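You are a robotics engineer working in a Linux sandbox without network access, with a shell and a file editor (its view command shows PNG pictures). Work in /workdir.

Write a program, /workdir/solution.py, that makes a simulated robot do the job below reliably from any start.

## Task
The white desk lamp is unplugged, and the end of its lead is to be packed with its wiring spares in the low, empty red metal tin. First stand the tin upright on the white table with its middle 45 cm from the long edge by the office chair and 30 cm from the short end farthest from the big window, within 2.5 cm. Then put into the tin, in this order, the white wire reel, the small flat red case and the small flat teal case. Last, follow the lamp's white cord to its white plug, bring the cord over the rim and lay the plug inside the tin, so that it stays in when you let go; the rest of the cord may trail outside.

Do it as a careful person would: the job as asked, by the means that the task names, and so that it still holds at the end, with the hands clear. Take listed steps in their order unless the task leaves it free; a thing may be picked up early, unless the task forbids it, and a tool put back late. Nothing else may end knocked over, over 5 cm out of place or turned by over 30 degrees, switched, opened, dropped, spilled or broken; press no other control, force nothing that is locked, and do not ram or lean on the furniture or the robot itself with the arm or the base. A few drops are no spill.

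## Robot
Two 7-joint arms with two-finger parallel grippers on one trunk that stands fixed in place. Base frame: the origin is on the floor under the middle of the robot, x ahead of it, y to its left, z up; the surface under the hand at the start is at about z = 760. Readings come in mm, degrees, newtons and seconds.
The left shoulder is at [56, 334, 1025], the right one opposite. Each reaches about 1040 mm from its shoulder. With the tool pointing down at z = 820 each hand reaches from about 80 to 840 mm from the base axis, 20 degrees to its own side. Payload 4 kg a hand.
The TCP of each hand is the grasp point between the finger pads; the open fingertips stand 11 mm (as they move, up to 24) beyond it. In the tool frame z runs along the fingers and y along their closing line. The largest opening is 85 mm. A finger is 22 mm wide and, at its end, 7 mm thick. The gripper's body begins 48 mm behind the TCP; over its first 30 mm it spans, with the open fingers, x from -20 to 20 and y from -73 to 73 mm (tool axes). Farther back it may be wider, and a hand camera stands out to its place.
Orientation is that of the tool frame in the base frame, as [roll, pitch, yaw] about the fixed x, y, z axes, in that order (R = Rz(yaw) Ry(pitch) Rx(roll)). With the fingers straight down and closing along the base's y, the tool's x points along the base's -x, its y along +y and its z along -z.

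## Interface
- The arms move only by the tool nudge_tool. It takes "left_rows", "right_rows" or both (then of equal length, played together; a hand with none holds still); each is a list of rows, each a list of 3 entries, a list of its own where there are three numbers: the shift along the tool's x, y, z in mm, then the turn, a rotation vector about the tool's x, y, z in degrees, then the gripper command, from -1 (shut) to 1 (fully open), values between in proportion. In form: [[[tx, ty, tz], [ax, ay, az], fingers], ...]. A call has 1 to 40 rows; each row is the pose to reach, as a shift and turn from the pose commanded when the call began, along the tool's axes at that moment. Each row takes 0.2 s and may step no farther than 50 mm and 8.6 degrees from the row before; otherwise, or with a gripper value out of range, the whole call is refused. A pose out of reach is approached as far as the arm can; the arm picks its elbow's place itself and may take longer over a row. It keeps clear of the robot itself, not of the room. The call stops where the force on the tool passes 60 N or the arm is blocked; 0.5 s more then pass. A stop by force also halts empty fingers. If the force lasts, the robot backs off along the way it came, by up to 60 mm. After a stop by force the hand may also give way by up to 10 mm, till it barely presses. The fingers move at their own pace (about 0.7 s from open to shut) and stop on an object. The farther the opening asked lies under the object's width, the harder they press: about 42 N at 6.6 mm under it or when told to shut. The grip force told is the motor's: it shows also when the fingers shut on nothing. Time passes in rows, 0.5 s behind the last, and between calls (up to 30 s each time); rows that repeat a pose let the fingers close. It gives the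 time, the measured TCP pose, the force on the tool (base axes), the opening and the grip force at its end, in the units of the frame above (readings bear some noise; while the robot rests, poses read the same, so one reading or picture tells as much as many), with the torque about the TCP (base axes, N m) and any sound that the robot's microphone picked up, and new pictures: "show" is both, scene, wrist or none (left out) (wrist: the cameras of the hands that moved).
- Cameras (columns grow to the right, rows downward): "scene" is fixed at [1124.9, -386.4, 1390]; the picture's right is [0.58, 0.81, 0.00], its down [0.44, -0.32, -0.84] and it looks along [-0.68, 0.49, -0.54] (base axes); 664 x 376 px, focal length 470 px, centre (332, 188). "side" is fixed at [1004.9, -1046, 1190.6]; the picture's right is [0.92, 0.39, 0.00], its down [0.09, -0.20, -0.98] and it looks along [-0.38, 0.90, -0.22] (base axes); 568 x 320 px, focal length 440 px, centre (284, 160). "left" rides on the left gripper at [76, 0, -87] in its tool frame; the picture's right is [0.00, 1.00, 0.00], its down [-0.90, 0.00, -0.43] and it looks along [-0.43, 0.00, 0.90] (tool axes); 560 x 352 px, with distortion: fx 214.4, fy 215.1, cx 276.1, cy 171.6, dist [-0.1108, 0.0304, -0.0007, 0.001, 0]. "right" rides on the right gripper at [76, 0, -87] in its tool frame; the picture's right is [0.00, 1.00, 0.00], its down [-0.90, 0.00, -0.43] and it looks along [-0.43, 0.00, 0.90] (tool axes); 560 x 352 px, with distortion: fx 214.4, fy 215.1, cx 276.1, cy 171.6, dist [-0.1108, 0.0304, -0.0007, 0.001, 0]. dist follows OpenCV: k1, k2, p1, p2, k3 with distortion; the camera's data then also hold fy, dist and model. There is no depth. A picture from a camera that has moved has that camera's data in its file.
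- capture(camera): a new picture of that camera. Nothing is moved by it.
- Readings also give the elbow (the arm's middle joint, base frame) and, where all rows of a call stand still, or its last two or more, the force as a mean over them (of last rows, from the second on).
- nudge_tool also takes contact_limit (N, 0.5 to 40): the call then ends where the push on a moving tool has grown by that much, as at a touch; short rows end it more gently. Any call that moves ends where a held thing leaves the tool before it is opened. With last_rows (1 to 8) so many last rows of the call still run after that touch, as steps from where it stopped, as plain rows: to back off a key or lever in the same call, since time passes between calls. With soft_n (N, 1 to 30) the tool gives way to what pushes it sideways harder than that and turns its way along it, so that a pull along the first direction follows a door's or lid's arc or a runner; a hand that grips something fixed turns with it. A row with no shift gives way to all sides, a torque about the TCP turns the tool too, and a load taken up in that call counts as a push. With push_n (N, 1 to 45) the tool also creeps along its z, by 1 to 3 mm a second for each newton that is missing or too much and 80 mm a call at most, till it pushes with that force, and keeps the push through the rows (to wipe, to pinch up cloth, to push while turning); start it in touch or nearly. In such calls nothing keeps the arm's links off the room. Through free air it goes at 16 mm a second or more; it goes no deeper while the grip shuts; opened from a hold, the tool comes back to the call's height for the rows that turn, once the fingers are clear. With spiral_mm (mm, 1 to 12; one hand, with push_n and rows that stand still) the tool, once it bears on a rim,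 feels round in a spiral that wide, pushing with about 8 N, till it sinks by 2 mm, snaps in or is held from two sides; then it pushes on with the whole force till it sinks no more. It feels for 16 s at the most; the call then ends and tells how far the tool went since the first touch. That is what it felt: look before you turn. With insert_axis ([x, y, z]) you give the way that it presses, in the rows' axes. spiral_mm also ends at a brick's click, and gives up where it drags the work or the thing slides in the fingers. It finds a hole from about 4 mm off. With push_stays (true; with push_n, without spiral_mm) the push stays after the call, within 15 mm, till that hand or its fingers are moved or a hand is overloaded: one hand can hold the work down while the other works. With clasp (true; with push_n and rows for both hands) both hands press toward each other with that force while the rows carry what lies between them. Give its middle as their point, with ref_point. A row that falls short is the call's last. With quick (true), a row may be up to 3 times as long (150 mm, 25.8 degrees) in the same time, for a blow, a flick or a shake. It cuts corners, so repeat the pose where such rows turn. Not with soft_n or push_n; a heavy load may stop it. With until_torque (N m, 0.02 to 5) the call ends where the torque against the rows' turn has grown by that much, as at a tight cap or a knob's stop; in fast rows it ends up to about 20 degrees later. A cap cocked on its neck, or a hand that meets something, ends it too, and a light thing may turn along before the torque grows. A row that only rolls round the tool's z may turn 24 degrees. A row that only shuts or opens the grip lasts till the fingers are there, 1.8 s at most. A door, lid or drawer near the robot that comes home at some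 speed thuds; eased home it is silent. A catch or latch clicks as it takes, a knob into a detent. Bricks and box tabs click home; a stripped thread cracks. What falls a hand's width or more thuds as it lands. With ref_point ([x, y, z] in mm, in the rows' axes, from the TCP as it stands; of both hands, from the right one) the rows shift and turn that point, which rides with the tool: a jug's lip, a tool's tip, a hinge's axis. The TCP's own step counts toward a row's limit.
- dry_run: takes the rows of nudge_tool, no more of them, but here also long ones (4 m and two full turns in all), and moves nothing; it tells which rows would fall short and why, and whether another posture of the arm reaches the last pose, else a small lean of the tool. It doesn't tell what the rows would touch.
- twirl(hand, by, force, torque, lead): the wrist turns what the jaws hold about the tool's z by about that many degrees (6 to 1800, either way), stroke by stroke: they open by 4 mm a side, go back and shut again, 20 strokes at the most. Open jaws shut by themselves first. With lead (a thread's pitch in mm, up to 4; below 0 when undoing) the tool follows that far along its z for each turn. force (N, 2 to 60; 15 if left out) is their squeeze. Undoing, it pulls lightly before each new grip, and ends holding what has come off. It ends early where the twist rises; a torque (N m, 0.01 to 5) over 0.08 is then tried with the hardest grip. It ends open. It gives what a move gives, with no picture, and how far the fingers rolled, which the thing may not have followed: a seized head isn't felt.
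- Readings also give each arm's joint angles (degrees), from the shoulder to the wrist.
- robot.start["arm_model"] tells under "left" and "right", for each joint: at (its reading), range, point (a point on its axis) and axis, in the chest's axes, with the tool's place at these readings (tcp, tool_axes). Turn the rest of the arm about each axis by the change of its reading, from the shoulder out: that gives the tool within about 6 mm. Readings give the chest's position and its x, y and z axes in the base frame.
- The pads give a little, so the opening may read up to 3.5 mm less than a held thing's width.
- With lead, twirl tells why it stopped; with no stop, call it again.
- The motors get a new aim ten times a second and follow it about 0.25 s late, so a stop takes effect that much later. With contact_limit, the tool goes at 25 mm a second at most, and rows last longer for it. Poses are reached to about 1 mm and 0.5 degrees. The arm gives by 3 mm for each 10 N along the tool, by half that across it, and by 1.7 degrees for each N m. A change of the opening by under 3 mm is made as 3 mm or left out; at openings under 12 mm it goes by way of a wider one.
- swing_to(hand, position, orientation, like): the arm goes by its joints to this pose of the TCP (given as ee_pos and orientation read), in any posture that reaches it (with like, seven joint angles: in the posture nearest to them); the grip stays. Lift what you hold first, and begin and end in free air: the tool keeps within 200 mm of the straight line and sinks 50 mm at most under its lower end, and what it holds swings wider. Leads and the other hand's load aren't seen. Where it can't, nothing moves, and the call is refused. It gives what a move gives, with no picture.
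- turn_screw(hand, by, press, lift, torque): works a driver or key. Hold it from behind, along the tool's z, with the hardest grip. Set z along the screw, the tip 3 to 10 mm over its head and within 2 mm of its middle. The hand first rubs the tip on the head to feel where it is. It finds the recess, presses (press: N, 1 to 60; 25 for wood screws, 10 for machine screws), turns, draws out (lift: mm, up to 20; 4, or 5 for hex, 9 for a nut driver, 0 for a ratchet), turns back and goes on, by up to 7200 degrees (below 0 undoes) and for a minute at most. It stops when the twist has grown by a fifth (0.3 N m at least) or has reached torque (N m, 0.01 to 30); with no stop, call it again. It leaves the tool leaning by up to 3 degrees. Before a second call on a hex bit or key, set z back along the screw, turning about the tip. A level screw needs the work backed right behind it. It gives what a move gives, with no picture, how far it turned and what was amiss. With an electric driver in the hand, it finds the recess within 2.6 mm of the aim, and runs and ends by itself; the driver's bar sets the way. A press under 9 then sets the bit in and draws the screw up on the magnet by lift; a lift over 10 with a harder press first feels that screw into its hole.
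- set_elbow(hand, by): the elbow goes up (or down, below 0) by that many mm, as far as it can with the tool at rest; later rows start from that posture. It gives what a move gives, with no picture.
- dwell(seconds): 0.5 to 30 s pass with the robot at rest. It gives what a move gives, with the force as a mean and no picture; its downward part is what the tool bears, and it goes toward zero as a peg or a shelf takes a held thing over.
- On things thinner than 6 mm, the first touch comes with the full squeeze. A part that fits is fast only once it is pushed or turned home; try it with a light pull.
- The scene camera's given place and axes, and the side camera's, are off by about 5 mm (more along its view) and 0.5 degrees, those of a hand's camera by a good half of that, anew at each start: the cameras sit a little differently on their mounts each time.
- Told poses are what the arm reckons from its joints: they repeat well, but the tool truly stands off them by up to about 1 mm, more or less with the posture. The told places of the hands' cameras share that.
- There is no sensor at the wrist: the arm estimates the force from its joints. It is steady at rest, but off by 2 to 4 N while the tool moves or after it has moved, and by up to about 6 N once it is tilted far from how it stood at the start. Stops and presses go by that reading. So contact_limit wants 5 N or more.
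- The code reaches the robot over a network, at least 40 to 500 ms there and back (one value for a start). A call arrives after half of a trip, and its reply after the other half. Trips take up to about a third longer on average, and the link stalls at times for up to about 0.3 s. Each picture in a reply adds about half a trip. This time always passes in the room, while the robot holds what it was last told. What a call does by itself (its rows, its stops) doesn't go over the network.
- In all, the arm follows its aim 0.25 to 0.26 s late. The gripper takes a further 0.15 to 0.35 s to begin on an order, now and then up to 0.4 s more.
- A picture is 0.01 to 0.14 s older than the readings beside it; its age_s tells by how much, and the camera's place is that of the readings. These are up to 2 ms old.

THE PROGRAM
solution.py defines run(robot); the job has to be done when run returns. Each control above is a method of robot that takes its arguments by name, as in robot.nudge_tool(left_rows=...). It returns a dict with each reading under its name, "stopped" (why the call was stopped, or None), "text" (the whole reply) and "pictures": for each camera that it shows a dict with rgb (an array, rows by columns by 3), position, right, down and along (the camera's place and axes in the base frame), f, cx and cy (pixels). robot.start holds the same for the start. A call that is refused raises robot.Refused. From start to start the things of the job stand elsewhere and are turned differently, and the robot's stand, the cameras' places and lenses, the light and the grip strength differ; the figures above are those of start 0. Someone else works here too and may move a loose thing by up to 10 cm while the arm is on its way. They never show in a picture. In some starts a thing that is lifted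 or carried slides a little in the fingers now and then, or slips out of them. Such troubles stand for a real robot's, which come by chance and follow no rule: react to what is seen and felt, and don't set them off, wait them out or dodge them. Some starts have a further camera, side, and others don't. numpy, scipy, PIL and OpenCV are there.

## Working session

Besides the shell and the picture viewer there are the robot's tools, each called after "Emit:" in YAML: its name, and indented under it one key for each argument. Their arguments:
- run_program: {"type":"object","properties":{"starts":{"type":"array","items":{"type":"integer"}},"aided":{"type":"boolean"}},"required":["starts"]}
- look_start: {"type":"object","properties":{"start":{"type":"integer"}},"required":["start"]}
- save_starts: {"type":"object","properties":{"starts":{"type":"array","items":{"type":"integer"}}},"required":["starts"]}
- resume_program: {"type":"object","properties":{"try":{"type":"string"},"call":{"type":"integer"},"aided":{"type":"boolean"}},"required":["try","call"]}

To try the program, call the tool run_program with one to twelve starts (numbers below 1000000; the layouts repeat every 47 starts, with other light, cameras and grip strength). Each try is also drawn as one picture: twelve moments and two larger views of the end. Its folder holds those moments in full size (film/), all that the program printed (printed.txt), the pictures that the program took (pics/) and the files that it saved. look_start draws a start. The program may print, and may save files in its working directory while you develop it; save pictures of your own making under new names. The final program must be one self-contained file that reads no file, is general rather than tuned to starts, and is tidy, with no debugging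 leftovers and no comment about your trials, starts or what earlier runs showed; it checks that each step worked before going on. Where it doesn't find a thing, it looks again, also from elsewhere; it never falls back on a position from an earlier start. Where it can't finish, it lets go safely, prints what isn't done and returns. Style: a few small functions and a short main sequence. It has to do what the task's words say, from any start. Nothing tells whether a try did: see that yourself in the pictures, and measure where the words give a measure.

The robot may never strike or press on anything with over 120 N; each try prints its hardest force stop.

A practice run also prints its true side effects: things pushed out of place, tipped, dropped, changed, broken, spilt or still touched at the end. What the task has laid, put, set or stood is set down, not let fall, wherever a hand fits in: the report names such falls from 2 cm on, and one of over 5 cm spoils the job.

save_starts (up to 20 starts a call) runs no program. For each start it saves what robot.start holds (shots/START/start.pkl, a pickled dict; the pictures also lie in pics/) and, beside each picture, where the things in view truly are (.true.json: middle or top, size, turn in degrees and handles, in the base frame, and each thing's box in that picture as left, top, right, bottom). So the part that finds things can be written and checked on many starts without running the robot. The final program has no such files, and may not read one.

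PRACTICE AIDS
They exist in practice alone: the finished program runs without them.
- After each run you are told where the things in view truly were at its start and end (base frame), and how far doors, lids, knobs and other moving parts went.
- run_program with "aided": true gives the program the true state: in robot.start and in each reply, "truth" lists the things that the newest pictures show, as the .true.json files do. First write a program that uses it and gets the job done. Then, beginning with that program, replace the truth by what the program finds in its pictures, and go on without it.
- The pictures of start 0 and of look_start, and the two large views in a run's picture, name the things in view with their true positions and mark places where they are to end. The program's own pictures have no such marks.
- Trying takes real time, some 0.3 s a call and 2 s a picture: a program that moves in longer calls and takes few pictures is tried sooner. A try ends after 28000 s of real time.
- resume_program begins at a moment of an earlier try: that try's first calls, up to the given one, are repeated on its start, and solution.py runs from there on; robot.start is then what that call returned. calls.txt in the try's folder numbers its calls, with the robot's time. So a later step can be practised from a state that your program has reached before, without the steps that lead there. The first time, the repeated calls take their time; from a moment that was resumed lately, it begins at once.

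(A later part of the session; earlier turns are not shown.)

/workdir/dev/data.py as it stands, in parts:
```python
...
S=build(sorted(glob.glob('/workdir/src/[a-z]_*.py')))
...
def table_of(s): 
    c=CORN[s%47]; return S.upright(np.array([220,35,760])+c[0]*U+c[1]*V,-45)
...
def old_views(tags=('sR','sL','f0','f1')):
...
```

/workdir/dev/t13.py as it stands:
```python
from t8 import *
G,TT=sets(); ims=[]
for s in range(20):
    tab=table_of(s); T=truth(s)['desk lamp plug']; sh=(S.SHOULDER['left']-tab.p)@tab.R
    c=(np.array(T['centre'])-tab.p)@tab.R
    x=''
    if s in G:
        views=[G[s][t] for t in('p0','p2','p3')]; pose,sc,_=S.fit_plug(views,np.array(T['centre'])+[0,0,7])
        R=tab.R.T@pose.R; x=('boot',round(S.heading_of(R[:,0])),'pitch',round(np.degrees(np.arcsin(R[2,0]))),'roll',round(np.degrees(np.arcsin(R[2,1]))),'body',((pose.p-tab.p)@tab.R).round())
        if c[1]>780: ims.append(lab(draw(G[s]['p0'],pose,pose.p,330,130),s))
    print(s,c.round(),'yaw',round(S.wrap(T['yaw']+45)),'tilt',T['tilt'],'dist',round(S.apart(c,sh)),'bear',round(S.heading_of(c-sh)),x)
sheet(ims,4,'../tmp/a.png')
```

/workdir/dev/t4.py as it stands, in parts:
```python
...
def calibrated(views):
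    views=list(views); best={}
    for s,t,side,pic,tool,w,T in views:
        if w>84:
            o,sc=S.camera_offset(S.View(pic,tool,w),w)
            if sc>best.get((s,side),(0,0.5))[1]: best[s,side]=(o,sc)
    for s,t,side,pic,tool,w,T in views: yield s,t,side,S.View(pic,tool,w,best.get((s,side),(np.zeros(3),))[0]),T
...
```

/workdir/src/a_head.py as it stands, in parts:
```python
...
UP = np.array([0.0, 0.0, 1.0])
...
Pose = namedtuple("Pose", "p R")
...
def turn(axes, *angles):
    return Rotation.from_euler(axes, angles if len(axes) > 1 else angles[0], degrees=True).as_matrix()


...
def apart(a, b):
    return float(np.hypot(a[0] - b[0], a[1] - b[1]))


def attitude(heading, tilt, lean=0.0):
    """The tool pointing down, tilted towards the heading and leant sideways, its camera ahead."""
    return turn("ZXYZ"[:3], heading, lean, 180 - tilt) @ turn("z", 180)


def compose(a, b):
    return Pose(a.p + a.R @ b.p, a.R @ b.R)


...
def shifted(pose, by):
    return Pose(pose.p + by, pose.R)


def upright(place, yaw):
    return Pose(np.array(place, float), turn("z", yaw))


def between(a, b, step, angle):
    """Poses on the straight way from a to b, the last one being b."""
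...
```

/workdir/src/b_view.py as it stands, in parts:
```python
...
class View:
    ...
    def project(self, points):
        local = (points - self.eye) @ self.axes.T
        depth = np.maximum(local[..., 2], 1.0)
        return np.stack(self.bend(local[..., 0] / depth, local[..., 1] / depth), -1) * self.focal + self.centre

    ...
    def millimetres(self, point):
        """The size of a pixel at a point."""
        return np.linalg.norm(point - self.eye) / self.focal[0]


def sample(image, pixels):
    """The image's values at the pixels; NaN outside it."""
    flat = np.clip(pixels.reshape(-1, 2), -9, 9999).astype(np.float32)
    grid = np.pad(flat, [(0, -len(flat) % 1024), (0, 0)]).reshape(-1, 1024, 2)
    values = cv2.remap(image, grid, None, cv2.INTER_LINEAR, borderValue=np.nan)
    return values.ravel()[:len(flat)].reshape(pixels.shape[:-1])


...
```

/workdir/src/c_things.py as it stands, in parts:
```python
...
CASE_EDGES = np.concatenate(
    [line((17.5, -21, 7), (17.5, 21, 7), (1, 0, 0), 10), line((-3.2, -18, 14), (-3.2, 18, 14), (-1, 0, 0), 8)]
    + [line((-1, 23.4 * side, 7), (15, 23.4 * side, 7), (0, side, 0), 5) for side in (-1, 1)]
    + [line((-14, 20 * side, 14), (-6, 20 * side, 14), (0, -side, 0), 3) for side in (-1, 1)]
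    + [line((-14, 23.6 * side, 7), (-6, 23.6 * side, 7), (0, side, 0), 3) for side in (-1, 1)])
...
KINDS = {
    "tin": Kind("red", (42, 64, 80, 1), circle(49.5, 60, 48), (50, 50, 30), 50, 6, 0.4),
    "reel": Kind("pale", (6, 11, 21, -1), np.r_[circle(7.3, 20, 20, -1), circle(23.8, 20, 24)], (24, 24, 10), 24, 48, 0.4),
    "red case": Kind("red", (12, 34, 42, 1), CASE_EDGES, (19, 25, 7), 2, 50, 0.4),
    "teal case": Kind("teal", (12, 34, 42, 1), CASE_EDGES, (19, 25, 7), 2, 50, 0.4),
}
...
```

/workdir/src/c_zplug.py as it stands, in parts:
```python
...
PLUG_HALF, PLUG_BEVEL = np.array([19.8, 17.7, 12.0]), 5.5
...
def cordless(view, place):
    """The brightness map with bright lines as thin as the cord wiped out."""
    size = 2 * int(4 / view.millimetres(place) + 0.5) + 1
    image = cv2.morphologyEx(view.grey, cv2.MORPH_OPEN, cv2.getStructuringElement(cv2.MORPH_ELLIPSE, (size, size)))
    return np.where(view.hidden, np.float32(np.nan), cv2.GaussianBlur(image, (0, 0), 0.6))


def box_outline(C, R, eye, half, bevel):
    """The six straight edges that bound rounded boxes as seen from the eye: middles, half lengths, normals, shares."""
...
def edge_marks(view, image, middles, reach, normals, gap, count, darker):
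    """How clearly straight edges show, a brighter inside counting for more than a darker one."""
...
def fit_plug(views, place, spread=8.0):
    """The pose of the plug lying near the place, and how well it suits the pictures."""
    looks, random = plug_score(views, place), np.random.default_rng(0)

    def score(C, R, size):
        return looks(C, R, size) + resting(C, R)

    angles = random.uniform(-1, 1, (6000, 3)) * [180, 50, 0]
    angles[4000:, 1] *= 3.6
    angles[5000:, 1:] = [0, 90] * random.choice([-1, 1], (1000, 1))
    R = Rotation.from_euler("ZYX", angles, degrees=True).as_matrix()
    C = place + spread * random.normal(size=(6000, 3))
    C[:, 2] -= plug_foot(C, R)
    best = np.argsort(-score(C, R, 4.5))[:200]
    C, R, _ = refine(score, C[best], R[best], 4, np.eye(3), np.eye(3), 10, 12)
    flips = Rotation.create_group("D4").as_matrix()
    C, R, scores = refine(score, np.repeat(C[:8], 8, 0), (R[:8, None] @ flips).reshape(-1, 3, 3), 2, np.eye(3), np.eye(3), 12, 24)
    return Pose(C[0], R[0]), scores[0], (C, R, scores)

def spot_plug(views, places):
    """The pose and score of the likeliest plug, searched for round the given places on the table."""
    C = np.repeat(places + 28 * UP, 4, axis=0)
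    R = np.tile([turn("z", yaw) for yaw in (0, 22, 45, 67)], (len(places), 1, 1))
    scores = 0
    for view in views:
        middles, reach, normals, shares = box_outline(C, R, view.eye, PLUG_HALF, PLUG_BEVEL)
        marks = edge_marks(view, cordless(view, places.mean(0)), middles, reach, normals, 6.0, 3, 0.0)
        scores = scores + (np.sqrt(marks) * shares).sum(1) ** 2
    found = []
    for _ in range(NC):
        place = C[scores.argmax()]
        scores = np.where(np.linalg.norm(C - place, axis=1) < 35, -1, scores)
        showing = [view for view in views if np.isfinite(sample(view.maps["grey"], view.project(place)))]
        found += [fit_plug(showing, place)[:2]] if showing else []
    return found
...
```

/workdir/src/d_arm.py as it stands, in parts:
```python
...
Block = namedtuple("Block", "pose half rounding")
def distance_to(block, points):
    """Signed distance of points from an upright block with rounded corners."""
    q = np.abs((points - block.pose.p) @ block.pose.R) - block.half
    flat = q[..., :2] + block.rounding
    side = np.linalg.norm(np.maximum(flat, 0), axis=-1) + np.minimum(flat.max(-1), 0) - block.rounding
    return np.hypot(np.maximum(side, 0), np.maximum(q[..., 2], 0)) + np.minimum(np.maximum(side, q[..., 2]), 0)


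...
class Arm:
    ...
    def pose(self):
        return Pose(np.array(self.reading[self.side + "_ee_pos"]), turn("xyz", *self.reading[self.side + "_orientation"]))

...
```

```bash
cd /workdir && python - <<'E'
import re
def sub(path,a,b):
    s=open(path).read(); assert a in s,(path,a); open(path,'w').write(s.replace(a,b))
sub('src/a_head.py','"ZXYZ"[:3]','"ZXY"')
sub('src/a_head.py','''def upright(place, yaw):''','''def backed(pose, by):
    """The tool's pose drawn back along its fingers."""
    return shifted(pose, -by * pose.R[:, 2])


def upright(place, yaw):''')
s=open('src/a_head.py').read()
s+='''

def path(start, goals, step, angle):
    poses = [start]
    for goal in goals:
        poses += between(poses[-1], goal, step, angle)
    return poses[1:]
'''
open('src/a_head.py','w').write(s)
sub('src/c_things.py','50, 6, 0.4)','50, 6, 0.6)')
sub('src/c_things.py','24, 48, 0.4)','24, 48, 0.8)')
sub('src/c_things.py','"red", (12, 34, 42, 1), CASE_EDGES, (19, 25, 7), 2, 50, 0.4)','"red", (12, 34, 42, 1), CASE_EDGES, (19, 25, 7), 2, 50, 0.63)')
sub('src/c_things.py','"teal", (12, 34, 42, 1), CASE_EDGES, (19, 25, 7), 2, 50, 0.4)','"teal", (12, 34, 42, 1), CASE_EDGES, (19, 25, 7), 2, 50, 0.56)')
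sub('src/c_things.py','''    return Pose(C[0], R[0]), scores[0]


''','''    return Pose(C[0], R[0] if "case" in name else np.eye(3)), scores[0]

''')
sub('src/c_zplug.py','''    return Pose(C[0], R[0]), scores[0], (C, R, scores)
''','''    return Pose(C[0], R[0]), scores[0]

''')
s=open('src/c_zplug.py').read()
s=s[:s.index('def spot_plug')]+'''def spot_plug(views, places, count):
    """The likeliest plugs round the given places on the table, as (pose, score), the best one first."""
    C = np.repeat(places + 28 * UP, 4, axis=0)
    R = np.tile([turn("z", yaw) for yaw in (0, 22, 45, 67)], (len(places), 1, 1))
    found = []
    for view in views:
        middles, reach, normals, shares = box_outline(C, R, view.eye, PLUG_HALF, PLUG_BEVEL)
        marks = edge_marks(view, cordless(view, places.mean(0)), middles, reach, normals, 6.0, 3, 0.0)
        scores = (np.sqrt(marks) * shares).sum(1)
        for _ in range(count):
            place = C[scores.argmax()]
            scores = np.where(np.linalg.norm(C - place, axis=1) < 35, -1, scores)
            showing = [other for other in views if np.isfinite(sample(other.maps["grey"], other.project(place)))]
            if showing and all(apart(place, pose.p) > 20 for pose, _ in found):
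                found.append(fit_plug(showing, place))
    return sorted(found, key=lambda plug: -plug[1])
'''
open('src/c_zplug.py','w').write(s)
E
cd dev && sed -i 's/pose,sc,_=S.fit_plug/pose,sc=S.fit_plug/' t13.py && cat > t11.py <<'E'
from t8 import *
G=defaultdict(dict);TT={}
for s,t,side,v,T in calibrated(old_views(('f0','f1'))): G[s][t]=v; TT[s]=T
for s in sorted(G):
    tab=table_of(s); T=TT[s]
    blocks=[S.Block(S.compose(tab,S.upright(c,y)),np.array(h),r) for c,h,y,r in S.FURNISHING.values()]+[S.Block(S.upright(T[n]['centre'],0),np.array(S.KINDS[n].half),S.KINDS[n].rounding) for n in S.KINDS if n in T]
    P=np.array([[u,v,0] for u in range(10,640,6) for v in range(200,930,6)],float); P=P[np.linalg.norm(P-S.CORD_ROOT,axis=1)<S.CORD_LENGTH]; P=tab.p+P@tab.R.T
    P=P[np.min([S.distance_to(b,P+[0,0,12]) for b in blocks],0)>12]
    t0=time.time(); F=S.spot_plug(list(G[s].values()),P,5)
    print(s,[(round(S.apart(p.p,T['plug']['centre'])),round(float(sc),2),((p.p-tab.p)@tab.R)[:2].round().astype(int).tolist()) for p,sc in F[:4]],round(time.time()-t0,1))
E
python t11.py
```

```text
0 [(490, 1.61, [172, 929]), (288, 1.52, [456, 773]), (2, 1.47, [391, 493]), (557, 1.38, [38, 922])] 2.1
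1 [(7, 2.71, [270, 862]), (127, 1.52, [166, 930]), (247, 1.47, [34, 916]), (572, 1.26, [586, 384])] 1.9
2 [(5, 2.67, [186, 882]), (7, 2.66, [186, 884]), (11, 2.42, [187, 889]), (11, 2.42, [187, 889])] 2.2
3 [(10, 2.54, [191, 901]), (195, 1.64, [371, 831]), (268, 1.55, [439, 804]), (257, 1.53, [426, 799])] 1.9
4 [(3, 2.67, [184, 881]), (10, 2.59, [186, 888]), (15, 2.11, [186, 893]), (15, 2.11, [186, 893])] 2.1
6 [(2, 2.04, [298, 571]), (263, 1.52, [422, 801]), (382, 1.48, [172, 930]), (440, 1.45, [42, 928])] 1.9
7 [(1, 2.48, [197, 799]), (3, 1.84, [195, 801]), (247, 1.56, [444, 804]), (219, 1.54, [415, 823])] 2.2
9 [(5, 2.59, [186, 886]), (7, 2.47, [186, 888]), (7, 2.47, [186, 888]), (52, 1.52, [237, 879])] 2.2
10 [(11, 2.0, [413, 551]), (231, 1.55, [468, 776]), (442, 1.53, [172, 931]), (231, 1.52, [466, 777])] 1.9
12 [(1, 2.31, [182, 876]), (95, 2.11, [267, 920]), (10, 1.95, [189, 884]), (54, 1.79, [172, 930])] 2.1
13 [(8, 2.37, [188, 881]), (10, 2.12, [188, 885]), (95, 1.98, [259, 931]), (65, 1.69, [243, 898])] 1.9
14 [(6, 2.48, [193, 893]), (79, 1.48, [266, 873]), (276, 1.48, [449, 800]), (194, 1.48, [376, 838])] 2.1
```

```bash
cd /workdir/dev && cat > t11.py <<'E'
from t8 import *
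G=defaultdict(dict);TT={}
for s,t,side,v,T in calibrated(old_views(('f0','f1','p0','p2','p3'))): G[s][t]=v; TT[s]=T
def feats(views,pose):
    out=[]
    C,R=pose.p[None],pose.R[None]
    for view in views:
        if not np.isfinite(S.sample(view.maps['grey'],view.project(pose.p))): continue
        gap=1.3*view.millimetres(pose.p)
        m,r,n,sh=S.box_outline(C,R,view.eye,S.PLUG_HALF,S.PLUG_BEVEL)
        k=S.edge_marks(view,S.cordless(view,pose.p),m,r,n,gap,5,1.0)[0]
        # cord ridge
        th=view.grey-S.cordless(view,pose.p)
        a=np.radians(np.arange(0,360,8)); best=0
        px=view.project(pose.p); mm=view.millimetres(pose.p)
        ring=[np.nanmax(np.nan_to_num(S.sample(th,px+np.c_[np.cos(a),np.sin(a)]*rr/mm))) for rr in (36,42,48)]
        rgb=view.picture['rgb'][int(px[1]),int(px[0])]
        yy,xx=np.mgrid[:352,:560]; rad=np.hypot(xx-px[0],yy-px[1])*mm
        g=view.maps['grey']
        out.append([np.exp((np.log(k+.15)*sh[0]).sum()),k[sh[0]>.12].min(),min(ring),np.nanpercentile(g[rad<16],60)-np.nanpercentile(g[(rad>34)&(rad<60)],70)])
    return np.mean(out,0) if out else np.zeros(4)
np.set_printoptions(precision=2)
for s in sorted(G):
    tab=table_of(s); T=TT[s]
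    blocks=[S.Block(S.compose(tab,S.upright(c,y)),np.array(h),r) for c,h,y,r in S.FURNISHING.values()]+[S.Block(S.upright(T[n]['centre'],0),np.array(S.KINDS[n].half),S.KINDS[n].rounding) for n in S.KINDS if n in T]
    P=np.array([[u,v,0] for u in range(10,640,6) for v in range(200,930,6)],float); P=P[np.linalg.norm(P-S.CORD_ROOT,axis=1)<S.CORD_LENGTH]; P=tab.p+P@tab.R.T
    P=P[np.min([S.distance_to(b,P+[0,0,12]) for b in blocks],0)>12]
    V=[G[s][t] for t in('f0','f1')]; F=S.spot_plug(V,P,5)
    tr=[(p,sc) for p,sc in F if S.apart(p.p,T['plug']['centre'])<25][0]
    fa=np.array([np.r_[sc,feats(V,p)] for p,sc in F if S.apart(p.p,T['plug']['centre'])>30])
    V2=[G[s][t] for t in('p0','p2','p3')]; c=S.fit_plug(V2,tr[0].p)
    print(s,'true',np.r_[tr[1],feats(V,tr[0])],'false max',fa.max(0),'top false',fa[0],'close',np.r_[c[1],feats(V2,c[0])])
E
python t11.py
```

```text
0 true [ 1.47  1.25  0.66  0.04 -0.02] false max [1.58 1.47 0.62 0.09 0.12] top false [1.58 1.47 0.62 0.04 0.07] close [ 1.61  1.35  0.54  0.06 -0.  ]
1 true [2.71 2.38 2.22 0.21 0.2 ] false max [1.54 1.44 0.67 0.06 0.12] top false [1.54 1.43 0.53 0.05 0.03] close [2.48 2.29 1.97 0.34 0.12]
2 true [2.67 2.33 2.04 0.12 0.39] false max [1.97 1.58 0.74 0.2  0.03] top false [ 1.97  1.58  0.43  0.2  -0.13] close [2.6  2.26 1.9  0.28 0.21]
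3 true [2.54 2.31 2.13 0.24 0.4 ] false max [1.64 1.39 1.33 0.34 0.05] top false [ 1.64  1.39  1.2   0.34 -0.1 ] close [2.3  2.11 1.5  0.23 0.23]
4 true [2.67 2.34 2.09 0.24 0.4 ] false max [2.04 2.08 1.18 0.16 0.08] top false [2.04 2.08 1.18 0.16 0.02] close [2.51 2.21 1.84 0.28 0.2 ]
6 true [2.03 1.7  1.5  0.03 0.15] false max [1.51 1.4  0.63 0.17 0.06] top false [1.51 1.12 0.63 0.17 0.02] close [1.9  1.77 1.28 0.03 0.14]
7 true [2.48 2.18 1.82 0.13 0.18] false max [1.56 1.4  0.75 0.25 0.01] top false [1.56 1.24 0.7  0.13 0.01] close [2.18 1.89 1.52 0.22 0.08]
9 true [2.59 2.34 2.1  0.33 0.37] false max [1.52 1.38 1.1  0.39 0.01] top false [ 1.52  1.38  0.43  0.15 -0.07] close [2.44 2.29 1.97 0.41 0.21]
10 true [2.   1.8  0.65 0.1  0.02] false max [1.55 1.48 0.59 0.15 0.08] top false [ 1.55  1.48  0.56  0.15 -0.04] close [1.94 1.88 1.49 0.27 0.18]
12 true [2.31 1.93 1.23 0.37 0.22] false max [2.11 1.91 1.28 0.24 0.04] top false [ 2.11  1.91  1.28  0.14 -0.39] close [1.94 1.61 0.95 0.48 0.15]
13 true [2.37 2.01 1.3  0.32 0.27] false max [1.98 2.1  1.72 0.19 0.11] top false [ 1.98  2.1   1.72  0.18 -0.29] close [2.09 1.65 0.97 0.54 0.12]
14 true [2.48 2.31 2.04 0.11 0.34] false max [1.48 1.31 1.08 0.23 0.08] top false [ 1.48  1.31  0.5   0.21 -0.19] close [2.01 1.96 1.42 0.14 0.13]
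```

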